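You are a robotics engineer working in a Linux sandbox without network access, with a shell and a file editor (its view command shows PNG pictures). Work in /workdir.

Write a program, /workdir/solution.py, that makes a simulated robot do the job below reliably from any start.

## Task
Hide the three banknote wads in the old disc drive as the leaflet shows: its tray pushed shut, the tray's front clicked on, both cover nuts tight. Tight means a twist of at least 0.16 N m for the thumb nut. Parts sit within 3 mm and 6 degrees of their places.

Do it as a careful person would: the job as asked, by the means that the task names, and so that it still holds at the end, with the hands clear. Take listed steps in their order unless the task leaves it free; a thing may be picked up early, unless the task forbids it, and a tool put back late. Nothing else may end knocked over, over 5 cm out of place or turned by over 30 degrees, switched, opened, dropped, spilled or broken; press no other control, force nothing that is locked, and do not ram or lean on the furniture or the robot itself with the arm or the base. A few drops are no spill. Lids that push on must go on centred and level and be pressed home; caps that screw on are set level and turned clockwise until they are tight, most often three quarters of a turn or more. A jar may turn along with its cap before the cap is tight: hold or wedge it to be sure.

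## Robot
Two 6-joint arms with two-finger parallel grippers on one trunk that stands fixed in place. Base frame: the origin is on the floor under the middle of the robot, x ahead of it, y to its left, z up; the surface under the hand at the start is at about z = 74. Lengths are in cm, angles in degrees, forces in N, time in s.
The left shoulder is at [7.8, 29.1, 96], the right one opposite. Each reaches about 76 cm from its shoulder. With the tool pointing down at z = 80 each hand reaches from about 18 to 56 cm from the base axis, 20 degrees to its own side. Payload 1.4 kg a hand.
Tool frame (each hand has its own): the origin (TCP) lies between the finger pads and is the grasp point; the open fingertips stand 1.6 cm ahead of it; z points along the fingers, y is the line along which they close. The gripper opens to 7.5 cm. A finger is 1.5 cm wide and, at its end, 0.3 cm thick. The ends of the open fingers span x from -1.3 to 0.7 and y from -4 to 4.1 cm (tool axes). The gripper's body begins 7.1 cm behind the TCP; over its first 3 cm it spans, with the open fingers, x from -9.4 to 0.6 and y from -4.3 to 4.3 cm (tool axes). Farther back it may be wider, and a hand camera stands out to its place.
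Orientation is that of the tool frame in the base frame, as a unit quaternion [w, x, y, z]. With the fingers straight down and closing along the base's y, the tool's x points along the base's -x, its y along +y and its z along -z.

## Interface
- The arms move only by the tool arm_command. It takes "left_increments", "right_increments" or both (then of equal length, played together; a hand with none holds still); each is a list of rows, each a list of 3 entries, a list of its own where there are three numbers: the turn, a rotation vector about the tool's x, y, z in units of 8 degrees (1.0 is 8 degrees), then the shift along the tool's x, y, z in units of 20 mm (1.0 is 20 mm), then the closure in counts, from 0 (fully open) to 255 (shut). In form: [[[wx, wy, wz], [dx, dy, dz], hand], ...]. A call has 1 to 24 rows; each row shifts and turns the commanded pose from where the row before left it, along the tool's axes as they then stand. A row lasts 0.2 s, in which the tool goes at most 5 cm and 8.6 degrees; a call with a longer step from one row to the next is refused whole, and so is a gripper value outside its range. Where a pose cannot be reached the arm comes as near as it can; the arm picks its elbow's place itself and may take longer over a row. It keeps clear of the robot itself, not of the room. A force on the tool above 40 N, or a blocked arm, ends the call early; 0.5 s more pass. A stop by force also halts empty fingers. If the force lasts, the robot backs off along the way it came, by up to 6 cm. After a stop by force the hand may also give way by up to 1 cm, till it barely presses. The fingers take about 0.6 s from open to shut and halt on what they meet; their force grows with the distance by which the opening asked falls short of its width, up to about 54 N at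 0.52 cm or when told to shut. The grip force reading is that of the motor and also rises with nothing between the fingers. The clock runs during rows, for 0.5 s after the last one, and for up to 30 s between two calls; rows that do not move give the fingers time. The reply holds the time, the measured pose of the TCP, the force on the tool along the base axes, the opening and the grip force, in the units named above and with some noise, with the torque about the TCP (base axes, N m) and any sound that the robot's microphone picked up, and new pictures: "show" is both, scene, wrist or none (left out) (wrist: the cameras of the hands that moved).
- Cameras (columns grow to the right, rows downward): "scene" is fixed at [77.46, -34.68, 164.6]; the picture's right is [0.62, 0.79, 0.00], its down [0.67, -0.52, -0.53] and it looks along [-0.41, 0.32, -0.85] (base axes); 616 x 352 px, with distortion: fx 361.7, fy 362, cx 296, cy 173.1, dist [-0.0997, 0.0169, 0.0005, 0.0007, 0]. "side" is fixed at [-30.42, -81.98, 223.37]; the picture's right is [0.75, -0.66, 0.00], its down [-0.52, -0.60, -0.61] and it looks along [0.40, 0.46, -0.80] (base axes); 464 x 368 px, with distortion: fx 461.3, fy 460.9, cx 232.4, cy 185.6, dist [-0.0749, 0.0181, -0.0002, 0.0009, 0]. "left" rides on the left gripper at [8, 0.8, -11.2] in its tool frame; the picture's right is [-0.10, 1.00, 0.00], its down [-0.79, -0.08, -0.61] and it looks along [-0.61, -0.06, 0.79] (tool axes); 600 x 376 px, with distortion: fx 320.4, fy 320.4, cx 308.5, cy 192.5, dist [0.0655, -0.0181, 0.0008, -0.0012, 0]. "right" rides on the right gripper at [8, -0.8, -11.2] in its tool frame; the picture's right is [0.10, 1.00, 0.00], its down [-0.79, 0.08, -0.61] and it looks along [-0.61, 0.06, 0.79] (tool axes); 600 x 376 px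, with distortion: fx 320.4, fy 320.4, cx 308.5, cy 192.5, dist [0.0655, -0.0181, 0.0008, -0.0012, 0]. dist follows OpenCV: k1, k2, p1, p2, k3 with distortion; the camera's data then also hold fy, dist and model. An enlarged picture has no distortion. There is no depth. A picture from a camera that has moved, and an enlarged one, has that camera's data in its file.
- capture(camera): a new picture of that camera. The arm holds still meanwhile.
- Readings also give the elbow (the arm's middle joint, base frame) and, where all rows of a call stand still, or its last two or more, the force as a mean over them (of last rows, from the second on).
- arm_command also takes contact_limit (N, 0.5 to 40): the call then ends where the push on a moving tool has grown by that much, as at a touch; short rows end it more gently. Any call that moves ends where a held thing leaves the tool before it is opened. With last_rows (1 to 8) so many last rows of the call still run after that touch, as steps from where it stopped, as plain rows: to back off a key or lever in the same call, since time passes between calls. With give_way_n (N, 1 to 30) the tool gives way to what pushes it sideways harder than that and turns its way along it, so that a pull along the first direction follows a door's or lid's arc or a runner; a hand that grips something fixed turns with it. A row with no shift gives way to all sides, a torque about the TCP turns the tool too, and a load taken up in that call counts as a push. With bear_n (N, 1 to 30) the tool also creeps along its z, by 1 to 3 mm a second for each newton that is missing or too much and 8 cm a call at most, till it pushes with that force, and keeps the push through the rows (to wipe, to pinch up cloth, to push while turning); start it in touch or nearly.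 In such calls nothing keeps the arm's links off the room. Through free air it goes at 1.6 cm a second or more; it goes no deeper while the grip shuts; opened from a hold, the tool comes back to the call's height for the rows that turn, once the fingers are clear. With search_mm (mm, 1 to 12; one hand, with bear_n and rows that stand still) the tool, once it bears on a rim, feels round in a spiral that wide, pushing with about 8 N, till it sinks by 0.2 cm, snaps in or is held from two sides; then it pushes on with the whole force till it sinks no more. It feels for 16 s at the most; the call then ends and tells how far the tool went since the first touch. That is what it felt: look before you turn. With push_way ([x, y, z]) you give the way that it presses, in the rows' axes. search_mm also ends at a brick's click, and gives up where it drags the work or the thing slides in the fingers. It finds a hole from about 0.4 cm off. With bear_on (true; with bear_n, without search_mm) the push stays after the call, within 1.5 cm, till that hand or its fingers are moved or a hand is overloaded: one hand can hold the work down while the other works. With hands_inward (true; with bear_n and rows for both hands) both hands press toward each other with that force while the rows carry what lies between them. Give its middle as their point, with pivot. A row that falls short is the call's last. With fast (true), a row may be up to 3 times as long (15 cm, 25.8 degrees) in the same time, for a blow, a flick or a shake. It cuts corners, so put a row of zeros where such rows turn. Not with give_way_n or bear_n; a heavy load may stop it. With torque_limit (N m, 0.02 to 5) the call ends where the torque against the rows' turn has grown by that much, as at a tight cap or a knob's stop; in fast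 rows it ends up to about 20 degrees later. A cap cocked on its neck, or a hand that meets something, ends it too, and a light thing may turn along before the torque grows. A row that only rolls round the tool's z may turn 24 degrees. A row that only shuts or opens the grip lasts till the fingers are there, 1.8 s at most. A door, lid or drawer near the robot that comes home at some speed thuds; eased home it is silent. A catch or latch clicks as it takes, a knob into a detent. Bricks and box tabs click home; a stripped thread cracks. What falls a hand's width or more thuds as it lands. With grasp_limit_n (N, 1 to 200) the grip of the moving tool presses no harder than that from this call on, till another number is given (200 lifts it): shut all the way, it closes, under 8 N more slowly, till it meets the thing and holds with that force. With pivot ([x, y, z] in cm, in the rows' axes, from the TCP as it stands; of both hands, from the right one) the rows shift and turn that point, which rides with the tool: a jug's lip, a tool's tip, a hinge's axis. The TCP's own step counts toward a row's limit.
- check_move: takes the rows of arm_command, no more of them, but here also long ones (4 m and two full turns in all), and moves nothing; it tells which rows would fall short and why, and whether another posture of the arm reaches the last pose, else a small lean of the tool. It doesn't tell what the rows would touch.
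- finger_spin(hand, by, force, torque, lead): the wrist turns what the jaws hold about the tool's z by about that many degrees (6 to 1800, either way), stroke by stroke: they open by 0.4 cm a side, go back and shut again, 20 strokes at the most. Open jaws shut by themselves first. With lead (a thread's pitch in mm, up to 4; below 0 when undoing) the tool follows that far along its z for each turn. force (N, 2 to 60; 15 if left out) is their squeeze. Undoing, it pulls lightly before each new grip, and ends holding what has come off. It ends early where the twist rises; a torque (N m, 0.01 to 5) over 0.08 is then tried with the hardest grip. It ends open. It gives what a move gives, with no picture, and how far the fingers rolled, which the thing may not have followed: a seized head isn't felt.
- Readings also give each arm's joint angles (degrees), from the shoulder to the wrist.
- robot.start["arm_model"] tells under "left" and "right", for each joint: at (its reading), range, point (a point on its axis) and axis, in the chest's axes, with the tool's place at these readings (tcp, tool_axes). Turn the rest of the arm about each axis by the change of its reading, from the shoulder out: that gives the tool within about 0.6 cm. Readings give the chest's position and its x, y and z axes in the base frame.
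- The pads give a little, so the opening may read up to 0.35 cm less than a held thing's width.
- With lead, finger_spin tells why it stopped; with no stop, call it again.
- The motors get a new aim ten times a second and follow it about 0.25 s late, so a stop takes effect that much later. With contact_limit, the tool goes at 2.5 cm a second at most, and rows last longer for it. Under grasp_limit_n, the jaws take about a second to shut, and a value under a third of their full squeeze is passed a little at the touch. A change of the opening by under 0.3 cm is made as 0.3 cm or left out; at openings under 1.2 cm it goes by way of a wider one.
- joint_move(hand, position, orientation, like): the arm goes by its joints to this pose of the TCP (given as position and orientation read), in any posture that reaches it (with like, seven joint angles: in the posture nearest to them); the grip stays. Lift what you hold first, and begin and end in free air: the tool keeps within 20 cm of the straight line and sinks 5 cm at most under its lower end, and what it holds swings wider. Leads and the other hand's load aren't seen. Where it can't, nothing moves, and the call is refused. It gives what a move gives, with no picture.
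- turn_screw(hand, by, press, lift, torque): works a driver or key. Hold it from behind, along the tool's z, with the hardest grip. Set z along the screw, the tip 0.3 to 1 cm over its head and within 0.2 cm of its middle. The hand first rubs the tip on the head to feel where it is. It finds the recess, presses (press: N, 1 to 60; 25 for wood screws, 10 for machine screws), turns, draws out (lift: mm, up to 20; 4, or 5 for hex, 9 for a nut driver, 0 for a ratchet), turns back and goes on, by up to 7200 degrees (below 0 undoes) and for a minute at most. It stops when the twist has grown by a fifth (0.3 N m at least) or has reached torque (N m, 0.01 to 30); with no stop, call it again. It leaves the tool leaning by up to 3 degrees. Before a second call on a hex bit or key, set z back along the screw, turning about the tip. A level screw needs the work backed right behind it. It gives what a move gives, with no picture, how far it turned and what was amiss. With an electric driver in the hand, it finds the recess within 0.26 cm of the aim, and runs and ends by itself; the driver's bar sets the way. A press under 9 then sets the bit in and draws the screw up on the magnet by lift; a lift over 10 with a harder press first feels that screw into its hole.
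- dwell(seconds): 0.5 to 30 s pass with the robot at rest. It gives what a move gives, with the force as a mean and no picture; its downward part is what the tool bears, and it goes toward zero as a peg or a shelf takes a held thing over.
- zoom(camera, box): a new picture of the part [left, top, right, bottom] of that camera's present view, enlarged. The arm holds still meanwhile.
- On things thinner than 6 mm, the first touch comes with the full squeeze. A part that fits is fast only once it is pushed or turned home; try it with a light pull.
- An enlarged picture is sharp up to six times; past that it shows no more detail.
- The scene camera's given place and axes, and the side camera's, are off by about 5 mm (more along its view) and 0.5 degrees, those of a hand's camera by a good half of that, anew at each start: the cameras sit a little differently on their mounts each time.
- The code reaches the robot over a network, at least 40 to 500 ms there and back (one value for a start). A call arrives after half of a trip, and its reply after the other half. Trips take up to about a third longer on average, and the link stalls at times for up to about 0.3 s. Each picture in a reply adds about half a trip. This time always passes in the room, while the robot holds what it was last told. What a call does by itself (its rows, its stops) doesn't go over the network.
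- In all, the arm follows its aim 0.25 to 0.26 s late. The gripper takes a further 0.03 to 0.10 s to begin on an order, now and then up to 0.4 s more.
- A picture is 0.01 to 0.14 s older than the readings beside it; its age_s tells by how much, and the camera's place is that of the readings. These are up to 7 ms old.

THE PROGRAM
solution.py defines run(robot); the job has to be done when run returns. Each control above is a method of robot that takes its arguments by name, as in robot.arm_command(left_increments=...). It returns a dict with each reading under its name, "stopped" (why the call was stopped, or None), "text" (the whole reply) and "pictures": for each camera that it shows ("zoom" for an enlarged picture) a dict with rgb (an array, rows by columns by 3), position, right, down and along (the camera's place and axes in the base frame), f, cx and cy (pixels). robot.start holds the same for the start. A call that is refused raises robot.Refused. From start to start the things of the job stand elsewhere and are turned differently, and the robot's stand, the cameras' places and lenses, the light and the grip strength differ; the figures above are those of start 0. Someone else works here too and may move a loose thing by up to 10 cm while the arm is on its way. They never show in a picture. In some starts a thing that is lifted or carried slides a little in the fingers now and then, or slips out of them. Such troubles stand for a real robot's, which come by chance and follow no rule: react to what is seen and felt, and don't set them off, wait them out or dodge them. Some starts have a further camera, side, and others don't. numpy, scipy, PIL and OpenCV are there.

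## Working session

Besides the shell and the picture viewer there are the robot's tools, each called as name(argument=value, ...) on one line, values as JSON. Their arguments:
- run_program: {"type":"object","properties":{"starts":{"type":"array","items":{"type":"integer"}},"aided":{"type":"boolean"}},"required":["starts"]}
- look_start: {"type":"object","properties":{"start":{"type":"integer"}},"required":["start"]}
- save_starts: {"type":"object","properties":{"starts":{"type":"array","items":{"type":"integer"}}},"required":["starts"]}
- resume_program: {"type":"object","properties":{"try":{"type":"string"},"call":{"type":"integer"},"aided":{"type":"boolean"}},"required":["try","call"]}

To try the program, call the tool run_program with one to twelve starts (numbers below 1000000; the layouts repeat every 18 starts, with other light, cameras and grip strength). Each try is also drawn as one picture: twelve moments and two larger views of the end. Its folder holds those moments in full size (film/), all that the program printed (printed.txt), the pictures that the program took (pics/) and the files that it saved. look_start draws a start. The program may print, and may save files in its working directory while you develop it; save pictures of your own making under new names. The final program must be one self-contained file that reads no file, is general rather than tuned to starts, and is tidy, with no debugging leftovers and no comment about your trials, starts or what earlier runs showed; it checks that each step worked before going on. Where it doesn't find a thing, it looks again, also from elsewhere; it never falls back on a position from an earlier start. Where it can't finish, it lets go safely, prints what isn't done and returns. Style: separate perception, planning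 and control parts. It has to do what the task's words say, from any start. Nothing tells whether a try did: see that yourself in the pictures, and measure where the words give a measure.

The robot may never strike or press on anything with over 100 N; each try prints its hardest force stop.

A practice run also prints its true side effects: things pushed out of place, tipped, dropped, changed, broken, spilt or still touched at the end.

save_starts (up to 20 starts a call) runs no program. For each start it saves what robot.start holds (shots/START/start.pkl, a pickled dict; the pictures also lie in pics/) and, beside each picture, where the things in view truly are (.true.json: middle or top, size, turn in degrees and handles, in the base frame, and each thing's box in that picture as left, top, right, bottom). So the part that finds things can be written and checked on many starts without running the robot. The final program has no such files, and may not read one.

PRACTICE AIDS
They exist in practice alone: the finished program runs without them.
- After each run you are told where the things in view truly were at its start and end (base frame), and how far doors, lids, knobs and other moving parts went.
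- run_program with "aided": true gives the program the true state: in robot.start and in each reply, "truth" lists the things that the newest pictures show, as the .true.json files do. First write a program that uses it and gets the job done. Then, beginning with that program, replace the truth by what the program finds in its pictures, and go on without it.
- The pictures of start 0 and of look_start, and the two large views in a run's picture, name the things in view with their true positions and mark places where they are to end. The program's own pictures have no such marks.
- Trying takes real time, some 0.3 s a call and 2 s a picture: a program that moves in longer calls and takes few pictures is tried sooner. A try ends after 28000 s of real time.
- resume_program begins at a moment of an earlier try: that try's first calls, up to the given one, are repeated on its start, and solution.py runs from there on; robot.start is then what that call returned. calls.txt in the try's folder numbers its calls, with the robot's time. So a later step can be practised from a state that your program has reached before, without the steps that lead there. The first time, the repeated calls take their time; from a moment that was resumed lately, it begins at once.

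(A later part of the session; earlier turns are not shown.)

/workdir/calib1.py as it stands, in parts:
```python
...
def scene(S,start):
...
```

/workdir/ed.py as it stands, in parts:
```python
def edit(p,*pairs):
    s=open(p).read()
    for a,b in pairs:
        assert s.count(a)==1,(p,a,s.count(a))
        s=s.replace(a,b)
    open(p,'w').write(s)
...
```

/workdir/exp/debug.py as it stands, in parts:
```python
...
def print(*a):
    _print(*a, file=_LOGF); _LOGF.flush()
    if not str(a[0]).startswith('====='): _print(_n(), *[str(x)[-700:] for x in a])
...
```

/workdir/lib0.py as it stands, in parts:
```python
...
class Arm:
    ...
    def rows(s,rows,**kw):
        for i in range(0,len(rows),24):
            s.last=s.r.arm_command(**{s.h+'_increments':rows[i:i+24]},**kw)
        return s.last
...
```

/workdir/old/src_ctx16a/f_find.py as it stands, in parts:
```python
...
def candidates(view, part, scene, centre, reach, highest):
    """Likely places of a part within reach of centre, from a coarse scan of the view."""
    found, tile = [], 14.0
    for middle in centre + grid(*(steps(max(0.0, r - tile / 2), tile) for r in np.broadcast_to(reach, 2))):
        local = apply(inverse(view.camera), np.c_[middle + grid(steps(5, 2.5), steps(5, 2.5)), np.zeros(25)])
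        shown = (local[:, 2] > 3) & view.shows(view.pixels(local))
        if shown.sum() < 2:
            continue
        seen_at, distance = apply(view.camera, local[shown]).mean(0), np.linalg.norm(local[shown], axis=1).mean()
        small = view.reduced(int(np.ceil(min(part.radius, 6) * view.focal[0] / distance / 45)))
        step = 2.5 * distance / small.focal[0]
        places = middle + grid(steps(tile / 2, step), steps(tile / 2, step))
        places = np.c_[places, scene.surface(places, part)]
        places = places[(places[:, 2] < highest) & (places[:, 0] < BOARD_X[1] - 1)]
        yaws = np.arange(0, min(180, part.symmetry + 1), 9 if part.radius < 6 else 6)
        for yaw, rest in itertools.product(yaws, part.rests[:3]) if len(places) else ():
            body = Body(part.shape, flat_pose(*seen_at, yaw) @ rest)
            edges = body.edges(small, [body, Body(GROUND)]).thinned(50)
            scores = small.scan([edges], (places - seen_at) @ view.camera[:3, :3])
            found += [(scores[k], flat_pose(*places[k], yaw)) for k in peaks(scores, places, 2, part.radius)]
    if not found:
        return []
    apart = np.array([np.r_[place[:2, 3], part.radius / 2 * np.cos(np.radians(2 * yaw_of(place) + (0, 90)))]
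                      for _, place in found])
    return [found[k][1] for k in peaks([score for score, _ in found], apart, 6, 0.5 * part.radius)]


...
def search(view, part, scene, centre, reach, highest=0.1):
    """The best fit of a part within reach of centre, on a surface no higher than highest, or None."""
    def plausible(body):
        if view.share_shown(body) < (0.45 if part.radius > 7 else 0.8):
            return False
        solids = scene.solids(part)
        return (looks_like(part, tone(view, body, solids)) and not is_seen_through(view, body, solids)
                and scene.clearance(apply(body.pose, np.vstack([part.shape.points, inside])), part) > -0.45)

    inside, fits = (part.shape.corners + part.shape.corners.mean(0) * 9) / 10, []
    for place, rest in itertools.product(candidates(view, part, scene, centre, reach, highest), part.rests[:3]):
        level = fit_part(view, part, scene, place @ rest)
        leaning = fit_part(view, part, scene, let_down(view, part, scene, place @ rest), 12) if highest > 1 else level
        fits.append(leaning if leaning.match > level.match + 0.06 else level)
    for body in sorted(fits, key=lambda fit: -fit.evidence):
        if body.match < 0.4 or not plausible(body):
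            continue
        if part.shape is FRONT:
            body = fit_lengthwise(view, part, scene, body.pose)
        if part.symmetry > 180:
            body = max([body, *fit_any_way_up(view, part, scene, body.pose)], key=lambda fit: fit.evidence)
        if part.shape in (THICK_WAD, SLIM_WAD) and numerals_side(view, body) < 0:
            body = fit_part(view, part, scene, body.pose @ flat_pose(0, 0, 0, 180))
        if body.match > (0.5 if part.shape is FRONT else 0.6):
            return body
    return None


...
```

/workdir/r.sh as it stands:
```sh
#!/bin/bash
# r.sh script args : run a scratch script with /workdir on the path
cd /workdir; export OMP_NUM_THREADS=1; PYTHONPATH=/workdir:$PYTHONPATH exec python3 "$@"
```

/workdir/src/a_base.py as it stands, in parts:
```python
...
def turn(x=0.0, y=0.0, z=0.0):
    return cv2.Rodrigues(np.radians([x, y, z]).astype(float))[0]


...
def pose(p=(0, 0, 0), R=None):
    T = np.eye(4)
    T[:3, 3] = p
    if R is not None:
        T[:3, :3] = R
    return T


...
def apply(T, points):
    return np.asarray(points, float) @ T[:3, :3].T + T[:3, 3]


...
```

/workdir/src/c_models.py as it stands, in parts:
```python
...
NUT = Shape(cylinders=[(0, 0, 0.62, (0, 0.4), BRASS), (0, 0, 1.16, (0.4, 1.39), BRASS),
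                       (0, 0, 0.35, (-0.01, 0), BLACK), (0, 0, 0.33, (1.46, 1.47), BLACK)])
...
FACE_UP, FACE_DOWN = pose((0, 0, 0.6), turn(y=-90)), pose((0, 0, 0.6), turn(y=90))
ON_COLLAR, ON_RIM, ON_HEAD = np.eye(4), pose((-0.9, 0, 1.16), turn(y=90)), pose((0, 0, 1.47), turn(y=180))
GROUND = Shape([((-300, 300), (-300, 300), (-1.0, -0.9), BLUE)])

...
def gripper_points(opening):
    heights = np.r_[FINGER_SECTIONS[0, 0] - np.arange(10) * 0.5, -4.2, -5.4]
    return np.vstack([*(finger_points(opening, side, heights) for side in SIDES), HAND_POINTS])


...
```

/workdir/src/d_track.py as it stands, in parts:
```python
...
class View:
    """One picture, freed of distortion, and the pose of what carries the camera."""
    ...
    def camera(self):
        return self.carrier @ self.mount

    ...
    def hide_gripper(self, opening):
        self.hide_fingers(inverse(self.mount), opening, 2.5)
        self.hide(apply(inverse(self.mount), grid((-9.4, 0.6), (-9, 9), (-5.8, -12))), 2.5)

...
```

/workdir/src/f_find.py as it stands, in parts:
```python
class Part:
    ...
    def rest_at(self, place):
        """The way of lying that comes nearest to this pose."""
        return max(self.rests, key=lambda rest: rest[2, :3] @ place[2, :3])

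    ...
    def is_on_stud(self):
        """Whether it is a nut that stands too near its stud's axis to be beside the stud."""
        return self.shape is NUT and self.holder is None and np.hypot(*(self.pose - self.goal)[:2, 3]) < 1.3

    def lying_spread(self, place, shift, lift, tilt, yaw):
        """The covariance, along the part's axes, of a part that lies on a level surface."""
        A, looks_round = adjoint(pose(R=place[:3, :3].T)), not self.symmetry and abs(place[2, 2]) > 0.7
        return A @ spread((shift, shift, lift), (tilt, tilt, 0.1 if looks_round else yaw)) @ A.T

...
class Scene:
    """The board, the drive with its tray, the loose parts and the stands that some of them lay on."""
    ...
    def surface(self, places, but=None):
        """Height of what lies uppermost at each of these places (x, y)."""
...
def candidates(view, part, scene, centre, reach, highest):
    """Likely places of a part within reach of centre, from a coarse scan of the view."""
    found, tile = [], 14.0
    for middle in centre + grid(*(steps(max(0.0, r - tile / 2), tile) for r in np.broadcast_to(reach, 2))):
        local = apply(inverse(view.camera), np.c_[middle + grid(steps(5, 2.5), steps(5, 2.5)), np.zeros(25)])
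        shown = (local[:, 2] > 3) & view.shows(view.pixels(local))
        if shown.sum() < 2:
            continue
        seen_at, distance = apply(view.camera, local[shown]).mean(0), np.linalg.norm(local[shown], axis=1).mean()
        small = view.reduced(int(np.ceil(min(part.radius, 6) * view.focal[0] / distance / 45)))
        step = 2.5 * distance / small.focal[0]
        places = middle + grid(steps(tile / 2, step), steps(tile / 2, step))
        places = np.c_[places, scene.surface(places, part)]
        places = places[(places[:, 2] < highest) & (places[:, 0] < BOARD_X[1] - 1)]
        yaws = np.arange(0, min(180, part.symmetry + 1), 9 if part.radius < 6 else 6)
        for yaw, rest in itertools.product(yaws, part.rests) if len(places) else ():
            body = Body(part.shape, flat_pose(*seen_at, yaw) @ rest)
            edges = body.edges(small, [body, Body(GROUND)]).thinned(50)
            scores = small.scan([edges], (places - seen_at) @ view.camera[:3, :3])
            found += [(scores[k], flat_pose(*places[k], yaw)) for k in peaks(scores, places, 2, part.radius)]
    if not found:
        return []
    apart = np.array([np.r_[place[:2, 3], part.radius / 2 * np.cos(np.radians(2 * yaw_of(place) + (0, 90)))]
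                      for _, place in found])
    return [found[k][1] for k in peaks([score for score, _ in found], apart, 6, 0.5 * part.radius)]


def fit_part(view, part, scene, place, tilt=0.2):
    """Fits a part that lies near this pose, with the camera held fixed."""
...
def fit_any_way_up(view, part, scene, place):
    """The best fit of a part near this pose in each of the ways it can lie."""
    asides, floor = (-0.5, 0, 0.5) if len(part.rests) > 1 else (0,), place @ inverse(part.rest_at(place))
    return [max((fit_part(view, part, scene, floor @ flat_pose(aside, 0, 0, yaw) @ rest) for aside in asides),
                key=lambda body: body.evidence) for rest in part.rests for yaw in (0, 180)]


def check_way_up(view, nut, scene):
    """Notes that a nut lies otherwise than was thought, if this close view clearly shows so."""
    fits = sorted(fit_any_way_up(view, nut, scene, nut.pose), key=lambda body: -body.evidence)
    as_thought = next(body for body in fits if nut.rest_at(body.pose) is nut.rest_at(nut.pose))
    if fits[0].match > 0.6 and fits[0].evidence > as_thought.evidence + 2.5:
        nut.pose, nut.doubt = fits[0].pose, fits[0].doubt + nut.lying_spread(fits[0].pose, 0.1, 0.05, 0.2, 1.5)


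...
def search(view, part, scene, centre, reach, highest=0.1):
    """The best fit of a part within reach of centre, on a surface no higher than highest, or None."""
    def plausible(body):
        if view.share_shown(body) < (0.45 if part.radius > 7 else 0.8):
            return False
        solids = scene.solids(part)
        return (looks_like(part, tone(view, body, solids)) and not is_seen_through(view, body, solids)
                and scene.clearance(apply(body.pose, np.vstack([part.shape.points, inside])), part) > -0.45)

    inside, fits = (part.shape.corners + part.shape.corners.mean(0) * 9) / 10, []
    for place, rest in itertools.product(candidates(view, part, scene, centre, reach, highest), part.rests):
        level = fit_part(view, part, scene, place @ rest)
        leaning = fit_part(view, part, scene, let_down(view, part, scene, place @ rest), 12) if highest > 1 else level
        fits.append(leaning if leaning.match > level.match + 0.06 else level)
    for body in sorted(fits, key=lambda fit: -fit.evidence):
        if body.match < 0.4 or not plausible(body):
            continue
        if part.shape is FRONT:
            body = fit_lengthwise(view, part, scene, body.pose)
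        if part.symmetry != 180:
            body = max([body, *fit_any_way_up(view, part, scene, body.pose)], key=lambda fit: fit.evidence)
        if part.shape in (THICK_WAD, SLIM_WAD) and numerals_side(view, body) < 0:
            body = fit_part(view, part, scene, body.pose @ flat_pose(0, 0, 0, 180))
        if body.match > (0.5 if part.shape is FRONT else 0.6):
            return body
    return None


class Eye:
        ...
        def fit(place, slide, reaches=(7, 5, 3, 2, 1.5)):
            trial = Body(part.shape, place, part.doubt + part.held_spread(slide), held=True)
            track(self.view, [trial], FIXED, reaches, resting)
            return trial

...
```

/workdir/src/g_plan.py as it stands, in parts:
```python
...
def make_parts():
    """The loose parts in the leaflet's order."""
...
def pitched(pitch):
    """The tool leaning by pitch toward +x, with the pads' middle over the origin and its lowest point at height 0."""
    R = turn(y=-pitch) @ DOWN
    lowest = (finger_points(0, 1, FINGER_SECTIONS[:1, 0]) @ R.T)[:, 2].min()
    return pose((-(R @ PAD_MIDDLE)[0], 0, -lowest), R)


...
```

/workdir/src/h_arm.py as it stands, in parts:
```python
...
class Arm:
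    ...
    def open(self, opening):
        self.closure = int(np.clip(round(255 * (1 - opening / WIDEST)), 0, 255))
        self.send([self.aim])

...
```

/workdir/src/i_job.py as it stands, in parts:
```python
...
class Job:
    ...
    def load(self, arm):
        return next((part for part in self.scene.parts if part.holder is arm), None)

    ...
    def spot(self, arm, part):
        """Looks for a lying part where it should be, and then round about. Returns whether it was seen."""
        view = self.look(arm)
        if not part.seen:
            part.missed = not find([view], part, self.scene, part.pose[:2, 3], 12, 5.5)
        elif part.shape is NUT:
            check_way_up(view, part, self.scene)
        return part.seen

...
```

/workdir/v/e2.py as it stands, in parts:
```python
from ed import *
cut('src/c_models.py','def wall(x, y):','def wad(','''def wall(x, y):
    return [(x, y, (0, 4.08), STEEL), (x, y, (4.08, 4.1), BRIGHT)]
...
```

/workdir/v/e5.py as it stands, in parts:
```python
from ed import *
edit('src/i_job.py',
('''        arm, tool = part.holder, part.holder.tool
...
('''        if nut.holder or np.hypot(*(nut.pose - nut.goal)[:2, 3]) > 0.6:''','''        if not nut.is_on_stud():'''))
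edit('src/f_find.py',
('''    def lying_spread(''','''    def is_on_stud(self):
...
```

```bash
cd /workdir && cat src/g_plan.py; cat mk.sh build.sh; cat exp/drop.py; cat ck.py
```

```text
# ======================================================================================================================
# Planning
# ======================================================================================================================

COMFORT = np.array([10, 10, 35, 8, 10, 12, 8])
PITCHES, COVER_PITCHES = np.arange(-10, 51, 5), np.arange(-20, 46, 5)
BLINDING_PITCH = 35  # beyond this lean, a held cover hides the drive from the hand's camera
FIRST_TURN, TIGHT, TIPPING_PITCH = -48, 0.16, 38


def front_holds(rest, places):
    """Holds from above on the tray front as it lies in this way, at these places along it."""
    width, _, height = np.ptp(apply(rest, FRONT.corners), axis=0)
    return [(inverse(rest) @ flat_pose(0, y, height - 0.76, yaw), width) for y in places for yaw in (90, 270)]


def make_parts():
    """The loose parts in the leaflet's order."""
    def holds(height, widths, step=90):
        return [(flat_pose(0, 0, height, yaw), widths[yaw // 90 % len(widths)]) for yaw in range(0, 360, step)]

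    on_stand = (pose((0, 0, STAND_HEIGHT)),)
    nut_rests = (ON_COLLAR, ON_HEAD, *(flat_pose(0, 0, 0, yaw) @ ON_RIM for yaw in range(0, 180, 30)))
    on_handle = [(flat_pose(0, y, 1.6, yaw), 1.82) for y in (0, -2.6, 2.6) for yaw in (90, 270)]
    return [*(Part("thick wad", THICK_WAD, pose((0, y, 0.22)), holds(0.2, (5.08, 6.48)), 15, [(0, 0, 2.2), (0, 0, 0.85)])
              for y in POCKETS),
            Part("circuit card", CARD, pose((0, -0.6, 1.46)), holds(0.35, (2.8,), 30), 25,
                 [(0, 0.3, 2.8), (0, 0.25, 1.0), (0, 0, 0.95)], on_stand),
            Part("slim wad", SLIM_WAD, pose((0, TRAY_MIDDLE, 3.0)), holds(0.12, (5.08, 6.48)), 15,
                 [(0, 0, 2.0), (0, 0, 0.6)], on_stand),
            Part("tray front", FRONT, flat_pose(0, -10.66, 3.4, -90), front_holds(UPRIGHT, (0,)), 25,
                 [(0, -0.4, 2.3), (0, -0.25, 0.8), (0, 0, 0.75)], (UPRIGHT, FACE_UP, FACE_DOWN, UPSIDE_DOWN), 360),
            Part("cover", COVER, pose((0, 0.15, 2.96)), on_handle, 50, [(-6, 0, 3.2), (0, 0, 3.0), (0, 0, 1.5)], symmetry=360),
            *(Part("thumb nut", NUT, pose((x, y, 4.38)), holds(0.35, (2.3,), 30), 60, [(0, 0, 2.2), (0, 0, 1.25)], nut_rests, 0)
              for x, y in STUDS)]


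def pitched(pitch):
    """The tool leaning by pitch toward +x, with the pads' middle over the origin and its lowest point at height 0."""
    R = turn(y=-pitch) @ DOWN
    lowest = (finger_points(0, 1, FINGER_SECTIONS[:1, 0]) @ R.T)[:, 2].min()
    return pose((-(R @ PAD_MIDDLE)[0], 0, -lowest), R)


def strain(arm, tools):
    """A cost for each tool pose that grows toward the arm's limits, the trunk, the other arm and barred postures."""
    shape, tools = np.shape(tools)[:-2], np.reshape(tools, (-1, 4, 4))
    joints = arm.filter.joints(tools)
    room = np.c_[arm.kinematics.room(joints), 3 * room_from_trunk(arm.kinematics.forward(joints))]
    cost = (np.maximum(0, 1 - room / COMFORT) ** 2).sum(-1) * 4 + np.where(room.min(-1) < 2, np.inf, 0)
    cost += sum(5 * np.exp(-((joints - posture) ** 2).sum(-1) / 25 ** 2) for posture in arm.barred)
    across = -np.sign(arm.kinematics.points[0, 1]) * apply(inverse(arm.filter.base), tools[:, :3, 3])[:, 1]
    return (cost + (np.maximum(0, across - 8) / 6) ** 2).reshape(shape)


class Grasp:
    """A way for one arm to hold a part: the tool's pose in the part and the width between the pads."""

    def __init__(self, arm, frame, width, pitch):
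        self.arm, self.frame, self.width, self.pitch = arm, frame, width, pitch
        self.tool = frame @ pitched(pitch)
        self.cost = (pitch / 28) ** 2 + 0.3 * (width > 6) + 0.3 * abs(frame[1, 3])
        self.wide, self.loose = min(WIDEST, width + 1.5), min(WIDEST, width + 0.8)

    def fits(self, opening):
        return abs(opening + 0.1 - self.width) < 0.4

    def is_free(self, scene, part, place, opening):
        """Whether the gripper has room with the part at this place; its tips may come near the floor."""
        points = apply(place @ self.tool, gripper_points(opening))
        low = points[:, 2] < points[:, 2].min() + 0.7
        return scene.clearance(points[low], part) > -0.05 and scene.clearance(points[~low], part) > 0.25

    def gets_round(self, scene, part, place):
        """Whether the fingers have room to go round the part at this place, if need be opened less wide."""
        if not self.is_free(scene, part, place, self.wide):
            self.wide = self.loose
        return self.is_free(scene, part, place, self.wide)


class Planner:
    """Chooses grasps, resting places, viewpoints and routes."""

    def __init__(self, arms, scene):
        self.arms, self.scene = arms, scene

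    def grasps(self, holds, pitches=PITCHES):
        return [Grasp(arm, frame, width, pitch) for arm in self.arms for frame, width in holds for pitch in pitches]

    def grasps_on(self, part):
        if part.shape is not COVER:
            return self.grasps(part.holds)
        grasps = self.grasps(part.holds, COVER_PITCHES)
        for grasp in grasps:
            grasp.cost += 3 * (grasp.pitch > BLINDING_PITCH)
        return grasps

    def costs(self, grasps, places):
        """What each grasp costs with the part at each of these places."""
        costs = np.tile([grasp.cost for grasp in grasps], (len(places), 1))
        for arm in self.arms:
            own = [k for k, grasp in enumerate(grasps) if grasp.arm is arm]
            tools = np.array(places)[:, None] @ np.array([grasps[k].tool for k in own]).reshape(-1, 4, 4)
            costs[:, own] += strain(arm, tools) + np.where(np.isinf(strain(arm, raised(tools, 6))), np.inf, 0)
        return costs

    def leg(self, part, grasps, start, ends, lift=0.0, twist=0.0, onward=0.0):
        """The cheapest way to carry a part from start to one of ends in one grasp: cost, grasp and end.

        The fingers let go lift above the end, after a twist about the vertical. A held part needs no start.
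        onward is what each end costs afterwards.
        """
        stations = [ends, np.array(ends) @ flat_pose(0, 0, 0, twist)] + [[start]] * (start is not None)
        costs = sum(self.costs(grasps, places) for places in stations) / 2 + np.reshape(onward, (-1, 1))
        for end, k in zip(*np.unravel_index(np.argsort(costs, axis=None), costs.shape)):
            grasp = grasps[k]
            if np.isinf(costs[end, k]):
                break
            if ((start is None or grasp.gets_round(self.scene, part, start))
                    and grasp.is_free(self.scene, part, raised(ends[end], lift), grasp.loose)):
                return costs[end, k], grasp, ends[end]
        return np.inf, None, None

    def bare_places(self, part, yaws):
        """Some hundreds of places, all over the board, where the part could lie with room round it."""
        margin, step = (1.2, 1) if part.shape is COVER else (2.0, 2)
        cells = grid(np.arange(-30.0, 30), np.arange(-55.0, 55))
        bare = (abs(self.scene.surface(cells, part)) < 0.05).reshape(60, 110)
        half = abs(part.shape.corners).max(0)
        footprint = grid(*(np.linspace(-r, r, int(2 * r) + 2) for r in half[:2] + margin), [0])
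        places = []
        for x, y, yaw in grid(np.arange(-15.0, 9, step), np.arange(-39.0, 34, step), yaws):
            row, column = np.round(apply(flat_pose(x + 30, y + 55, 0, yaw), footprint)[:, :2]).astype(int).T
            if bare[row.clip(0, 59), column.clip(0, 109)].all():
                places.append(flat_pose(x, y, 0, yaw))
        return [places[k] for k in np.random.default_rng(0).permutation(len(places))[:300]]

    def transfer(self, part):
        """The next carry toward a part's goal: a grasp, and the goal or a place on the board to change the grasp."""
        grasps, goals = self.grasps_on(part), part.goals(yaw_of(part.pose))
        ending = self.ending(part)
        cost, grasp, place = self.leg(part, grasps, part.pose, goals, *ending)
        if cost > 3:
            rest = pose((0, 0, -part.shape.corners[:, 2].min()))
            stops = [stop @ rest for stop in self.bare_places(part, range(0, 360, 30) if part.symmetry else (0,))]
            there = self.costs(grasps, stops) / 2 if stops else np.zeros((0, len(grasps)))
            totals = 2 + ((there + self.costs(grasps, [part.pose]) / 2).min(1)
                          + (there + self.costs(grasps, goals).min(0)).min(1))
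            for k in np.argsort(totals)[:8]:
                if totals[k] < cost:
                    first, second = self.leg(part, grasps, part.pose, [stops[k]]), self.leg(part, grasps, stops[k], goals, *ending)
                    if first[1] is not None and second[0] + 1 < cost:
                        return first[1], stops[k], False
        return grasp, place, True

    @staticmethod
    def still_suits(part, place):
        """Whether a held part, as it has come to sit in the fingers, can still be put at this place."""
        tools = raised(place, 1) @ np.array([part.grasp.tool, inverse(part.pose)])
        meant, actual = strain(part.holder, tools)
        return actual < meant + 0.8 and np.linalg.norm(twist_between(*tools)[3:]) < 15 and not part.is_unsure()

    def goal_in_hand(self, part):
        """The goal that a held part can be taken to in its present grasp, or None."""
        goals = [goal for goal in part.goals(yaw_of(part.holder.tool @ part.pose)) if self.still_suits(part, goal)]
        if tilt_of(part.grasp.frame) > 45 or not goals:
            return None
        cost, _, goal = self.leg(part, [part.grasp], None, goals, *self.ending(part))
        return goal if cost < 10 else None

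    def place_aside(self, part):
        """A place on the board where a held part can be laid down, if need be the one it came from."""
        rest = pose(R=part.rest_at(inverse(part.grasp.frame))[:3, :3])
        rest = raised(rest, -apply(rest, part.shape.corners)[:, 2].min())
        places = [place @ rest for place in self.bare_places(part, range(0, 360, 30))] or [part.origin]
        grasps = self.grasps_on(part)
        onward = (self.costs(grasps, places) / 2 + self.costs(grasps, part.goals()).min(0)).min(1)
        return self.leg(part, [part.grasp], None, places, onward=np.minimum(onward, 8))[2]

    @staticmethod
    def ending(part):
        return 0.4 * (part.shape is FRONT), FIRST_TURN * (part.shape is NUT)

    def poke(self, places, headings):
        """The best way to touch these places, one after the other, with shut fingers."""
        grasps = self.grasps([(flat_pose(0, 0, 0, heading), 0.0) for heading in headings])
        return grasps[self.costs(grasps, places).sum(0).argmin()]

    def turn_over(self, front):
        """How to give the lying front a quarter turn: two hands' grasps, and its place in the air as it changes hands.

        Where it lies too awkwardly for that, only a grasp to lay it elsewhere is returned.
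        """
        def costs(grasps):
            tools = in_base[:, None] @ np.array([grasp.tool for grasp in grasps])
            outward = -tools[..., 1, 2] * [np.sign(grasp.arm.kinematics.points[0, 1]) for grasp in grasps]
            return np.where((outward > 0.35) & (tools[..., 2, 2] < -0.45), self.costs(grasps, places), np.inf)

        rest, pitches = front.rest_at(front.pose), np.arange(-10, 31, 10)
        gives = [grasp for grasp in self.grasps(front_holds(rest, (-5.3, 5.3)), pitches)
                 if grasp.gets_round(self.scene, front, front.pose)]
        takes = self.grasps(front_holds(FACE_UP if rest is UPSIDE_DOWN else UPRIGHT, (0,)), pitches)
        in_base = np.array([flat_pose(x, y, 87, yaw) @ pose(R=turn(y=tilt) @ rest[:3, :3]) for x, y, yaw, tilt
                            in grid((28, 34, 40), (-6, 0, 6), np.arange(0, 360, 15), (-52, -38, 38, 52))])
        places = self.arms[0].filter.base @ in_base
        if gives:
            totals = (costs(gives) + self.costs(gives, [front.pose]))[:, :, None] + costs(takes)[:, None]
            for row, k, m in zip(*np.unravel_index(np.argsort(totals, axis=None)[:3000], totals.shape)):
                if np.isfinite(totals[row, k, m]) and self.can_meet((gives[k], takes[m]), places[row]):
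                    return gives[k], takes[m], places[row]
        grasps = self.grasps(front_holds(rest, (0, -2.7, 2.7, -5.3, 5.3)))
        return self.leg(front, grasps, front.pose, [raised(front.pose, 5)])[1], None, None

    def can_meet(self, grasps, place):
        """Whether two hands have room to come at a part in this place, and to draw back from it."""
        first, second = (apply(place @ grasp.tool, gripper_points(grasp.wide + 1)) for grasp in grasps)
        return (grasps[0].arm is not grasps[1].arm and np.linalg.norm(first[:, None] - second, axis=2).min() > 2
                and all(strain(grasp.arm, place @ grasp.tool @ pose((0, 0, -10))) < 4 for grasp in grasps)
                and self.scene.clearance(np.vstack([first, second])) > 1.9)

    def tipping_grasps(self, rest):
        """Grasps on a nut on its head or rim that lean as far one way at first as the other way once it is tipped."""
        return [Grasp(arm, inverse(rest) @ flat_pose(0, 0, 0.15 if rest is ON_HEAD else 0.5, heading), 2.3, pitch)
                for arm in self.arms for heading, pitch in ((0, -TIPPING_PITCH), (180, TIPPING_PITCH))]

    def tip_over(self, nut):
        """How to tip a nut from its head to its rim, or on to its collar; if it lies too awkwardly, how to move it.

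        Returns its pose turned to suit the grasp, the grasp, the pose to let it go in and the one it then rocks to.
        """
        def onward(rest):
            if rest is ON_COLLAR:
                return self.costs(self.grasps_on(nut), floors).min(1)
            grasps = self.tipping_grasps(rest)
            return [min((cost for cost, grasp in zip(costs, grasps)
                         if cost < 20 and grasp.is_free(self.scene, nut, place, grasp.wide)), default=np.inf)
                    for place, costs in zip(floors @ rest, self.costs(grasps, floors @ rest))]

        floors, options = np.array(self.bare_places(nut, range(0, 360, 30))), []
        rest, following = (ON_HEAD, ON_RIM) if nut.rest_at(nut.pose) is ON_HEAD else (ON_RIM, ON_COLLAR)
        tipped = pose(R=turn(y=-2 * TIPPING_PITCH)) @ rest
        tipped = raised(tipped, -apply(tipped, NUT.points)[:, 2].min())
        tipped = shifted(tipped, (following - tipped)[:3] @ (0, 0, 0.9, 1) * (1, 1, 0))
        plain = self.grasps([(grasp.frame, grasp.width) for grasp in self.tipping_grasps(rest)[:2]])
        for grasps, end, after, extra in ((self.tipping_grasps(rest), tipped, following, 0), (plain, rest, rest, 10)):
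            later = onward(after)
            for spin in range(0, 360 if rest is ON_HEAD else 1, 30):
                start = nut.pose @ flat_pose(0, 0, 0, spin)
                cost, grasp, place = self.leg(nut, grasps, start, floors @ end, onward=later)
                if grasp is not None:
                    options.append((cost + extra, start, grasp, place, place @ inverse(end) @ after))
        return min(options, key=lambda option: option[0])[1:] if options else None

    def stroke(self, nut):
        """A grasp on a nut that stands on its stud, the heading to start from and how far to turn in one go."""
        grasps, headings = self.grasps(nut.holds[:1]), np.arange(180, -181, -10)
        places = [nut.goal @ flat_pose(0, 0, 0, heading) for heading in headings]
        costs = self.costs(grasps, places)
        for row, k in zip(*np.nonzero(np.isfinite(costs))):
            if not grasps[k].is_free(self.scene, nut, places[row], grasps[k].wide):
                costs[row, k] = np.inf
        cost, first, count, k = min((costs[first:first + count + 1, k].max() + 20 / count, first, count, k)
                                    for first in range(len(headings) - 3) for k in range(len(grasps))
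                                    for count in range(3, min(16, len(headings) - first)))
        return (grasps[k], headings[first], 10 * count) if np.isfinite(cost) else (None, None, None)

    def viewpoint(self, points, eye, arms=None):
        """An arm and a tool pose with its camera at eye, from which these points are seen clear of the fingers."""
        angles = grid(np.arange(-165, 180, 15), np.arange(-20, 51, 7), (-24, -12, 0, 12, 24))
        tools = np.array([pose(eye, turn(z=yaw) @ turn(y=-pitch) @ turn(x=roll) @ DOWN) @ pose(-CAMERA_PLACE)
                          for yaw, pitch, roll in angles])
        x, y, z = np.moveaxis((np.array(points) - eye) @ tools[:, :3, :3], -1, 0)
        ahead, aside = np.degrees(np.arctan2(-x, z)), np.degrees(np.arctan2(y, np.hypot(x, z)))
        hidden = (np.maximum(0, abs(ahead - 21) - 9) / 3) ** 2 + (np.maximum(0, abs(aside) - 28) / 4) ** 2
        costs = hidden.mean(1) + ((angles[:, 1:] / 35) ** 2).sum(1)
        options = [(cost, arm, tool) for arm in arms or self.arms for cost, tool in zip(costs + strain(arm, tools), tools)]
        for cost, arm, tool in sorted(options, key=lambda option: option[0]):
            if cost < 15 and self.scene.clearance(apply(tool, gripper_points(WIDEST))) > 1.5:
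                return arm, tool
        return None, None

    def route(self, arm, target, load=None):
        """Tool poses to target that keep the gripper and its load above all that stands between."""
        points = gripper_points(arm.opening)
        if load is not None:
            points = np.vstack([points, load.body().corners()])
        start = arm.tool
        sweep = np.vstack([apply(tool, points)[:, :2] for tool in (start, target)])
        height = max(body.corners()[:, 2].max() for body in self.scene.near(sweep, 4, load) + [Body(COVER)]) + 1.5

        def clear(tool):
            return raised(tool, max(0.0, height - apply(tool, points)[:, 2].min()))

        for _ in range(5):
            first, last = arm.filter.joints(np.array([clear(start), clear(target)]))
            across = [clear(arm.filter.tool(joints)) for joints in np.linspace(first, last, int(abs(last - first).max() / 4) + 2)]
            if room_from_trunk(arm.kinematics.forward(arm.filter.joints(np.array(across)))).min() > 0.6:
                break
            height += 2.5
        return line(start, across[0]) + across[1:] + line(across[-1], target)
#!/bin/bash
# mk.sh [-r run_dir step] ['python text'] : debug build, optionally resuming at a step of an earlier run
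cd /workdir; : > v/extra.py
if [ "$1" = -r ]; then python3 - $2 $3 <<'PY'
import pickle,sys,base64
S=pickle.load(open(f'runs/{sys.argv[1]}/rec.pkl','rb'))['check'][int(sys.argv[2])]
open('v/extra.py','w').write('\nRESUME = %r\n'%base64.b64encode(pickle.dumps(S)));print('resume at call',S['n'])
PY
shift 3; fi
echo "$1" >> v/extra.py
./build.sh $EXP v/extra.py exp/debug.py
#!/bin/bash
# build.sh [experiment files]: solution.py = src + extra files
cd /workdir && cat src/*.py "$@" > solution.py && python3 -c "import ast;ast.parse(open('solution.py').read())" && wc -l solution.py

# development only: lets go of each part once or twice in mid carry, skips the running down of the nuts, goes on after failures
_rng = {}
_drops = {}
_travel0 = Job.travel
def _truth(job, part):
    for name, kw, r in job.robot.calls[::-1][:1]:
        key = {'thick wad': 'green', 'circuit card': 'card', 'slim wad': 'slim', 'tray front': 'front', 'cover': 'cover', 'thumb nut': 'nut'}[part.name]
        for t in r.get('truth') or []:
            if key in t['name'] and 'centre' in t:
                p = apply(inverse(job.world), t['centre']) if 'O' not in _rng else np.array(t['centre']) - _rng['O']
                _say('TRUTH', t['name'], p, 'yaw', t.get('yaw', 0) + 90, 'tilt', t.get('tilt'))
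def _travel1(self, arm, target, alone=True):
    part = self.load(arm)
    if 'r' not in _rng:
        _rng['r'] = np.random.default_rng(int(abs(self.world[0, 3] * 1e4)) + globals().get('SEED', 0))
        for t in self.robot.start.get('truth') or []:
            if t['name'] == 'old disc drive': _rng['O'] = np.r_[t['centre'][:2], 74.8]
    k = self.scene.parts.index(part) if part else None
    if part is None or _drops.get(k, 0) >= DROPS.get(k, 0) or ('FRACS' not in globals() and _rng['r'].random() > 0.75): return _travel0(self, arm, target, alone)
    _drops[k] = _drops.get(k, 0) + 1
    for other in self.arms:
        if other is not arm and alone: self.park(other)
    self.parked.discard(arm)
    route = self.planner.route(arm, target, part); n = max(1, int(len(route) * (1 - _rng['r'].random() ** 1.3)))
    if 'FRACS' in globals(): n = max(1, int(len(route) * FRACS.pop(0)))
    arm.follow(route[:n]); _say('DROP', part.name, _fmt(arm.tool @ part.pose)); _print(_n(), 'DROP', part.name, _fmt(arm.tool @ part.pose))
    arm.closure = int(255 * (1 - min(WIDEST, part.grasp.width + 1.6) / WIDEST)); arm.follow(route[n:n + 2] or [route[-1]]); arm.send([arm.aim])
    arm.reply['stopped'] = 'the held thing left the tool'
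    raise Mishap('test drop')
Job.travel = _travel1
_recover0 = Job.recover
def _recover1(self, part):
    try: _recover0(self, part)
    finally: _truth(self, part)
Job.recover = _recover1
Job.run_down = lambda self, nut: None
_persist0 = Job.persist
def _persist1(self, step):
    try: return _persist0(self, step)
    except Unfinished as e:
        print('FAILED STEP', e)
        if globals().get('HALT'): raise
        self.regroup()
Job.persist = _persist1
from dev import *
def load(run,step):
    R=pickle.load(open(f'runs/{run}/rec.pkl','rb'));S=R['check'][step]
    class Rb: pass
    r=Rb();r.start=S['start'];scene=Scene(make_parts());scene.tray_out=S['tray']
    arms=[Arm(r,n,S['world']) for n in ('left','right')]
    for a,s in zip(arms,S['arms']): a.filter.state,a.filter.doubt,a.filter.last=s['f'];vars(a).update(s['v'])
    for p,s in zip(scene.parts,S['parts']): vars(p).update(s)
    scene.stands=[Body(p.stand().shape,T) for p,T in zip(scene.parts[2:4],S['stands'])]
    return R,scene,arms,Planner(arms,scene)
f=lambda T:f'[{T[0,3]:.2f} {T[1,3]:.2f} {T[2,3]:.2f} y{yaw_of(T):.1f} t{tilt_of(T):.1f}]'
```

```bash
cd /workdir && cat > v/e1.py <<'EOF'
from ed import edit
edit('src/f_find.py',
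('''def check_way_up(view, nut, scene):
    """Notes that a nut lies otherwise than was thought, if this close view clearly shows so."""
    fits = sorted(fit_any_way_up(view, nut, scene, nut.pose), key=lambda body: -body.evidence)
    as_thought = next(body for body in fits if nut.rest_at(body.pose) is nut.rest_at(nut.pose))
    if fits[0].match > 0.6 and fits[0].evidence > as_thought.evidence + 2.5:
        nut.pose, nut.doubt = fits[0].pose, fits[0].doubt + nut.lying_spread(fits[0].pose, 0.1, 0.05, 0.2, 1.5)
''','''def fit_nut_any_way_up(view, nut, scene, place):
    """Fits of a nut in all the ways it can lie, each begun where it would show as it does at this pose."""
    eye, middle = view.camera[:3, 3], apply(place, NUT_MIDDLE)
    floor, fits = scene.surface(middle[None, :2], nut)[0], []
    for rest, rise in itertools.product(nut.rests, (-0.4, 0, 0.4)):
        x, y, _ = eye + (middle - eye) * (floor + apply(rest, NUT_MIDDLE)[2] + rise - eye[2]) / (middle - eye)[2]
        fits.append(fit_part(view, nut, scene, pose((x, y, floor)) @ rest))
    return fits


def likeliest(fits, expected):
    """The best fit of a nut, which is the same way up as this pose unless another way is clearly better."""
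    return max(fits, key=lambda body: body.evidence + 2.5 * (abs(body.pose - expected)[2, 2] < 0.5))


def check_way_up(view, nut, scene):
    """Notes that a nut lies otherwise than was thought, if this view shows so."""
    best = likeliest(fit_nut_any_way_up(view, nut, scene, nut.pose), nut.pose)
    if best.match > 0.6 and abs(best.pose - nut.pose)[2, 2] > 0.5:
        nut.pose, nut.doubt = best.pose, best.doubt + nut.lying_spread(best.pose, 0.1, 0.05, 0.2, 1.5)
'''),
('''        if part.symmetry != 180:
            body = max([body, *fit_any_way_up(view, part, scene, body.pose)], key=lambda fit: fit.evidence)
''','''        if part.symmetry > 180:
            body = max([body, *fit_any_way_up(view, part, scene, body.pose)], key=lambda fit: fit.evidence)
        if part.shape is NUT:
            body = likeliest([body, *fit_nut_any_way_up(view, part, scene, body.pose)], ON_COLLAR)
'''),
('for yaw, rest in itertools.product(yaws, part.rests) if','for yaw, rest in itertools.product(yaws, part.rests[:3]) if'),
('centre, reach, highest), part.rests):','centre, reach, highest), part.rests[:3]):'),
)
edit('src/c_models.py',
('ON_COLLAR, ON_RIM, ON_HEAD = np.eye(4), pose((-0.9, 0, 1.16), turn(y=90)), pose((0, 0, 1.47), turn(y=180))\n',
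 'NUT_MIDDLE = np.array([0, 0, 0.9])\nON_COLLAR, ON_RIM, ON_HEAD = np.eye(4), pose((-0.9, 0, 1.16), turn(y=90)), pose((0, 0, 1.47), turn(y=180))\n'))
edit('src/g_plan.py',
('for yaw in range(0, 180, 30)))\n    on_handle','for yaw in range(0, 360, 30)))\n    on_handle'),
('(following - tipped)[:3] @ (0, 0, 0.9, 1) * (1, 1, 0))','(apply(following, NUT_MIDDLE) - apply(tipped, NUT_MIDDLE)) * (1, 1, 0))'))
edit('src/i_job.py',
('elif part.shape is NUT:\n            check_way_up','elif part.shape is NUT and not part.is_on_stud():\n            check_way_up'))
EOF
./r.sh v/e1.py
cat > t_nutup.py <<'EOF'
from dev import *
D=pickle.load(open('v/nutdata.pkl','rb'));rows=[]
for o in D[int(sys.argv[1])::int(sys.argv[2])]:
    v=View(o['pic'],o['carrier'],o['mount']);v.hide_gripper(o['opening'])
    inv=(o['run']=='032_start43' and o['n']>=585 and o['i']==7) or (o['run']=='042_start110' and ((o['i']==6 and o['n']>451) or o['n']>722))
    S=Scene(make_parts());nut=S.parts[6];nut.pose=o['T'];S.tray_out=0;t=time.time()
    fits=fit_nut_any_way_up(v,nut,S,nut.pose)
    ev=[max([b.evidence for b in fits if abs(b.pose-r)[2,2]<.5],default=-9) for r in nut.rests[:3]]
    rows.append((inv,o['d'],*ev,max(fits,key=lambda b:b.evidence).match,time.time()-t))
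    if inv or ev[0]-max(ev[1:])<0: print(o['run'],o['n'],o['i'],np.array(rows[-1]))
A=np.array(rows)
for lo,hi in ((0,15),(15,20),(20,26),(26,34),(34,60)):
    k=(A[:,0]==0)&(A[:,1]>=lo)&(A[:,1]<hi)
    if k.any(): print(lo,hi,k.sum(),np.percentile(A[k,2]-A[k,3],[0,5,50]),np.percentile(A[k,2]-A[k,4],[0,5,50]))
EOF
(./r.sh t_nutup.py 0 2 > v/o1.txt 2>&1 &  ./r.sh t_nutup.py 1 2 > v/o2.txt 2>&1; wait); cat v/o1.txt v/o2.txt
```

```text
031_start36 200 7 [ 0.   20.52  9.24 -0.47 10.46  0.73  0.79]
032_start43 591 7 [ 1.   15.44  7.07 13.41 -1.71  0.83  0.55]
032_start43 610 7 [ 1.   18.05  9.51 11.57  5.36  0.78  0.53]
032_start43 615 7 [ 1.   14.75  7.45 13.5  -2.69  0.84  0.63]
032_start43 630 7 [ 1.   15.6   7.54 13.91 -2.35  0.84  0.57]
036_start79 260 7 [ 0.   35.51  3.12  2.21  3.44  0.66  0.68]
040_start93 201 7 [ 0.   20.26  3.05  1.87  4.63  0.6   0.49]
042_start110 734 7 [ 1.   16.48  8.3  13.37  1.01  0.84  0.51]
042_start110 752 7 [ 1.   18.96  8.02 10.71  7.37  0.79  0.63]
042_start110 759 7 [ 1.   15.58  7.69 13.37 -0.55  0.85  0.52]
042_start110 896 7 [ 1.   19.32  6.59 11.24  4.92  0.82  0.53]
042_start110 902 7 [ 1.   15.52  7.63 12.32 -1.55  0.8   0.5 ]
0 15 22 [ 6.97 10.4  13.81] [ 7.54  8.69 12.37]
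15 20 72 [2.77 4.72 9.98] [1.82 4.2  9.56]
20 26 33 [1.17 1.94 5.5 ] [-1.58 -0.44  4.8 ]
26 34 49 [1.08 1.7  3.81] [2.01 3.17 5.12]
34 60 14 [0.91 1.3  2.27] [-0.32  1.81  3.81]
032_start43 589 7 [ 1.   18.2   8.9  10.97  6.02  0.77  0.51]
032_start43 595 7 [ 1.   14.66  7.   13.52 -1.4   0.83  0.54]
032_start43 612 7 [ 1.   15.53  7.59 13.34 -1.59  0.83  0.59]
032_start43 628 7 [ 1.   18.72  8.35 11.51  4.49  0.8   0.63]
032_start43 634 7 [ 1.   14.74  5.68 14.27 -2.12  0.85  0.53]
040_start90 168 7 [ 0.   19.04  2.46  2.28  3.8   0.58  0.49]
042_start110 457 6 [ 1.   18.9   6.86 10.72  1.29  0.79  0.54]
042_start110 459 6 [ 1.   15.57  6.72 12.7  -0.21  0.79  0.54]
042_start110 462 6 [ 1.   14.07  5.07 11.26 -1.51  0.73  0.52]
042_start110 732 7 [ 1.   18.89  9.17 12.93  7.61  0.86  0.53]
042_start110 737 7 [ 1.   15.51  7.04 13.68 -1.57  0.85  0.51]
042_start110 754 7 [ 1.   16.56  8.12 12.54  0.22  0.83  0.53]
042_start110 893 7 [ 1.   17.24  8.42 12.16  0.89  0.79  0.52]
042_start110 898 7 [ 1.   16.45  8.18 12.84 -1.85  0.82  0.52]
0 15 18 [ 3.37  4.   12.49] [ 4.55  6.41 12.7 ]
15 20 70 [ 0.18  4.09 10.26] [-1.34  3.7   9.74]
20 26 34 [0.46 2.42 5.99] [0.44 1.64 5.41]
26 34 47 [1.23 2.3  3.61] [3.06 3.29 5.23]
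34 60 17 [1.22 1.34 2.24] [1.59 1.8  4.63]
```

```bash
cd /workdir && sed -n 60,165p src/c_models.py && cat > t_tip.py <<'EOF'
from ck import *
for p in (-45,-38,-30,-25,0,38,45,50,55):
    P=apply(pitched(p),gripper_points(3.8)); far=np.linalg.norm(P[:,[0,2]],axis=1)>3
    print(p, P[far,2].min(), P[far][P[far,2].argmin()])
EOF
./r.sh t_tip.py
```

```text
                       (0, 0, 0.35, (-0.01, 0), BLACK), (0, 0, 0.33, (1.46, 1.47), BLACK)])
UPRIGHT, UPSIDE_DOWN = pose((0, 0, 0.76)), pose((0, 0, 0.76), turn(y=180))
FACE_UP, FACE_DOWN = pose((0, 0, 0.6), turn(y=-90)), pose((0, 0, 0.6), turn(y=90))
NUT_MIDDLE = np.array([0, 0, 0.9])
ON_COLLAR, ON_RIM, ON_HEAD = np.eye(4), pose((-0.9, 0, 1.16), turn(y=90)), pose((0, 0, 1.47), turn(y=180))
GROUND = Shape([((-300, 300), (-300, 300), (-1.0, -0.9), BLUE)])

# A finger in tool axes, with y counted outward from its pad: its outline seen from the hand's camera, and
# cross sections given as z, front x, back x and thickness.
FINGER_OUTLINE = np.array([(0.7, 2.42, -5.4), (0.68, 0.74, -1.35), (0.64, 0.27, 1.4), (0.64, 0, 1.4),
                           (-0.46, 0, 1.4), (-1.72, 0, 0.01), (-2.55, 0.06, -0.9), (-4.12, 0.17, -2.7)])
FINGER_SECTIONS = np.array([(1.53, 0.64, -0.46, 0.27), (-1.35, 0.68, -2.95, 0.74), (-5.4, 0.7, -7.2, 2.42),
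                            (-7.1, 0.7, -9.4, 3.0)])
HAND_POINTS = np.vstack([grid((-9.4, -4.4, 0.6), (-4.3, 0, 4.3), (-7.1, -10.1)),
                         grid((6.0,), (-3, 0, 3), (-12.5,)), grid((10.0,), (-3, 0, 3), (-9.5, -12.5))])
HAND_OUTLINE = np.vstack([grid((0.6,), (-4, 4), (1.5,)), grid((-8, -4.4, 0.6), (-5.9, 5.9), (-4, -10)),
                          grid((9.6,), (-3, 3), (-10.5, -12.5))])
PAD_MIDDLE, CAMERA_PLACE = np.array([0.0, 0.0, 1.1]), np.array([8.0, 0.0, -11.2])
WIDEST = 7.49


def finger_points(opening, side, heights):
    """Corners of one finger's cross sections at these places along the tool."""
    front, back, thickness = (np.interp(-heights, -FINGER_SECTIONS[:, 0], column) for column in FINGER_SECTIONS.T[1:])
    return np.vstack([np.c_[back + (front - back) * share, side * (opening / 2 + thickness * out), heights]
                      for share in (0, 0.5, 1) for out in (0, 1)])


def gripper_points(opening):
    heights = np.r_[FINGER_SECTIONS[0, 0] - np.arange(10) * 0.5, -4.2, -5.4]
    return np.vstack([*(finger_points(opening, side, heights) for side in SIDES), HAND_POINTS])


def room_from_trunk(tools):
    """How far a hand at these poses (base frame) stays from the robot's bench and from the arms' columns on it."""
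    x, y, z = np.moveaxis(tools[:, :3, :3] @ HAND_OUTLINE.T + tools[:, :3, 3:], 1, 0)
    return np.minimum(np.maximum(x - 17.3, z - 85.5), np.maximum(np.hypot(x - 6, abs(y) - 30) - 6.6, z - 103.3)).min(1)


class Kinematics:
    """One arm: a turning base, three parallel joints and two wrist joints whose axes cross."""

    def __init__(self, model, chest):
        self.used = [k for k, (low, high) in enumerate(model["range"]) if high > low]
        self.limits = np.array(model["range"])[self.used]
        self.zero = np.array(model["at"])[self.used]
        self.axes = unit(np.array(model["axis"])[self.used]) @ chest[:3, :3].T
        self.points = apply(chest, np.array(model["point"])[self.used])
        self.tool = chest @ pose(model["tcp"], Rotation.from_matrix(np.transpose(model["tool_axes"])).as_matrix())
        straight = np.r_[self.zero[:4], self.limits[4].mean(), self.zero[5]]
        (self.tool, self.axes, self.points), self.zero = self.chain(straight), straight
        self.wrist = self.points[5] + self.axes[5] * ((self.points[4] - self.points[5]) @ self.axes[5])
        self.out = np.cross(self.axes[1], UP)
        links = np.diff(np.vstack([self.points[:4], self.wrist]), axis=0)
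        self.links = links @ self.out - 1j * links[:, 2]
        self.straight_elbow = self.zero[2] - np.degrees(np.angle(self.links[2] / self.links[1]))

    def chain(self, joints):
        """The tool's pose, the joints' axes and a point on each, for one posture or an array of them."""
        angles = np.radians(joints - self.zero)
        turns = Rotation.from_rotvec((self.axes * angles[..., None]).reshape(-1, 3)).as_matrix()
        links = np.zeros((*angles.shape, 4, 4))
        links[..., :3, :3], links[..., 3, 3] = turns.reshape(*angles.shape, 3, 3), 1
        links[..., :3, 3] = self.points - np.einsum("...ij,...j->...i", links[..., :3, :3], self.points)
        for k in range(1, 6):
            links[..., k, :, :] = links[..., k - 1, :, :] @ links[..., k, :, :]
        axes, points = (np.einsum("...ij,...j->...i", links[..., :3, :3], v) for v in (self.axes, self.points))
        return links[..., 5, :, :] @ self.tool, axes, points + links[..., :3, 3]

    def forward(self, joints):
        return self.chain(joints)[0]

    def jacobian(self, joints):
        """The tool's twist, along its own axes, for one degree of each joint."""
        tool, axes, points = self.chain(joints)
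        return np.vstack([tool[:3, :3].T @ np.radians(np.cross(axes, tool[:3, 3] - points)).T, tool[:3, :3].T @ axes.T])

    def solve(self, tool, bend=0.0):
        """Joint angles for one tool pose or an array of them. Rather than bend the elbow less, the arm falls short."""
        motion = tool.reshape(-1, 4, 4) @ inverse(self.tool)
        wrist = motion[:, :3, :3] @ self.wrist + motion[:, :3, 3] - self.points[0]
        base = np.arctan2(wrist @ np.cross(self.axes[0], self.out), wrist @ self.out)
        frame = self.axes[[4, 1, 5]]
        rest = Rotation.from_rotvec(-base[:, None] * self.axes[0]).as_matrix() @ motion[:, :3, :3]
        pitch, swing, roll = Rotation.from_matrix(frame @ rest @ frame.T).as_euler("YXZ").T
        offset, upper, fore, hand = self.links
        span = np.hypot(wrist[:, 0], wrist[:, 1]) - 1j * wrist[:, 2] - offset - hand * np.exp(1j * pitch)
        cosine = (abs(span) ** 2 - abs(upper) ** 2 - abs(fore) ** 2) / (2 * abs(upper * fore))
        elbow = np.arccos(np.clip(cosine, -1, np.cos(np.radians(bend)))) - np.angle(fore / upper)
        shoulder = np.angle(span / (upper + fore * np.exp(1j * elbow)))
        joints = self.zero + np.degrees(np.c_[base, shoulder, elbow, pitch - shoulder - elbow, swing, roll])
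        middle = self.limits.mean(1)
        return (middle + wrap(joints - middle)).reshape(*tool.shape[:-2], 6)

    def room(self, joints):
        """How far, in degrees, the postures are from each joint's limit or from a straight elbow."""
        low = np.where(np.arange(6) == 2, self.straight_elbow + 14, self.limits[:, 0])
        return np.minimum(joints - low, self.limits[:, 1] - joints)

    def weight_torques(self, joints):
        """Rough torques (N m) of the links' weights about the joints."""
        tool, axes, points = self.chain(joints)
        masses = ((1, 1.2, points[..., 1:3, :].mean(-2)), (2, 1.0, points[..., 2:4, :].mean(-2)),
                  (3, 0.4, points[..., 3, :]), (5, 1.0, tool[..., :3, :] @ (-4.4, 0, -13, 1)))
        return sum(0.0981 * mass * (np.cross(centre[..., None, :] - points, -UP) * axes).sum(-1) * (np.arange(6) <= link)
                   for link, mass, centre in masses)
-45 -0.2192031021678289 [12.45 -4.3  -0.22]
-38 0.6393002576618658 [ 3.34 -1.9   0.64]
-30 1.08433434279443 [ 3.31 -1.9   1.08]
-25 1.352297703933342 [ 3.25 -1.9   1.35]
0 2.5 [ 2.62 -1.9   2.5 ]
38 2.3390409653773165 [-2.12 -1.9   2.34]
45 1.1808683245815357 [-14.57  -3.     1.18]
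50 -0.08022865275110469 [-14.55  -3.    -0.08]
55 -1.3407150415929234 [-14.42  -3.    -1.34]
```

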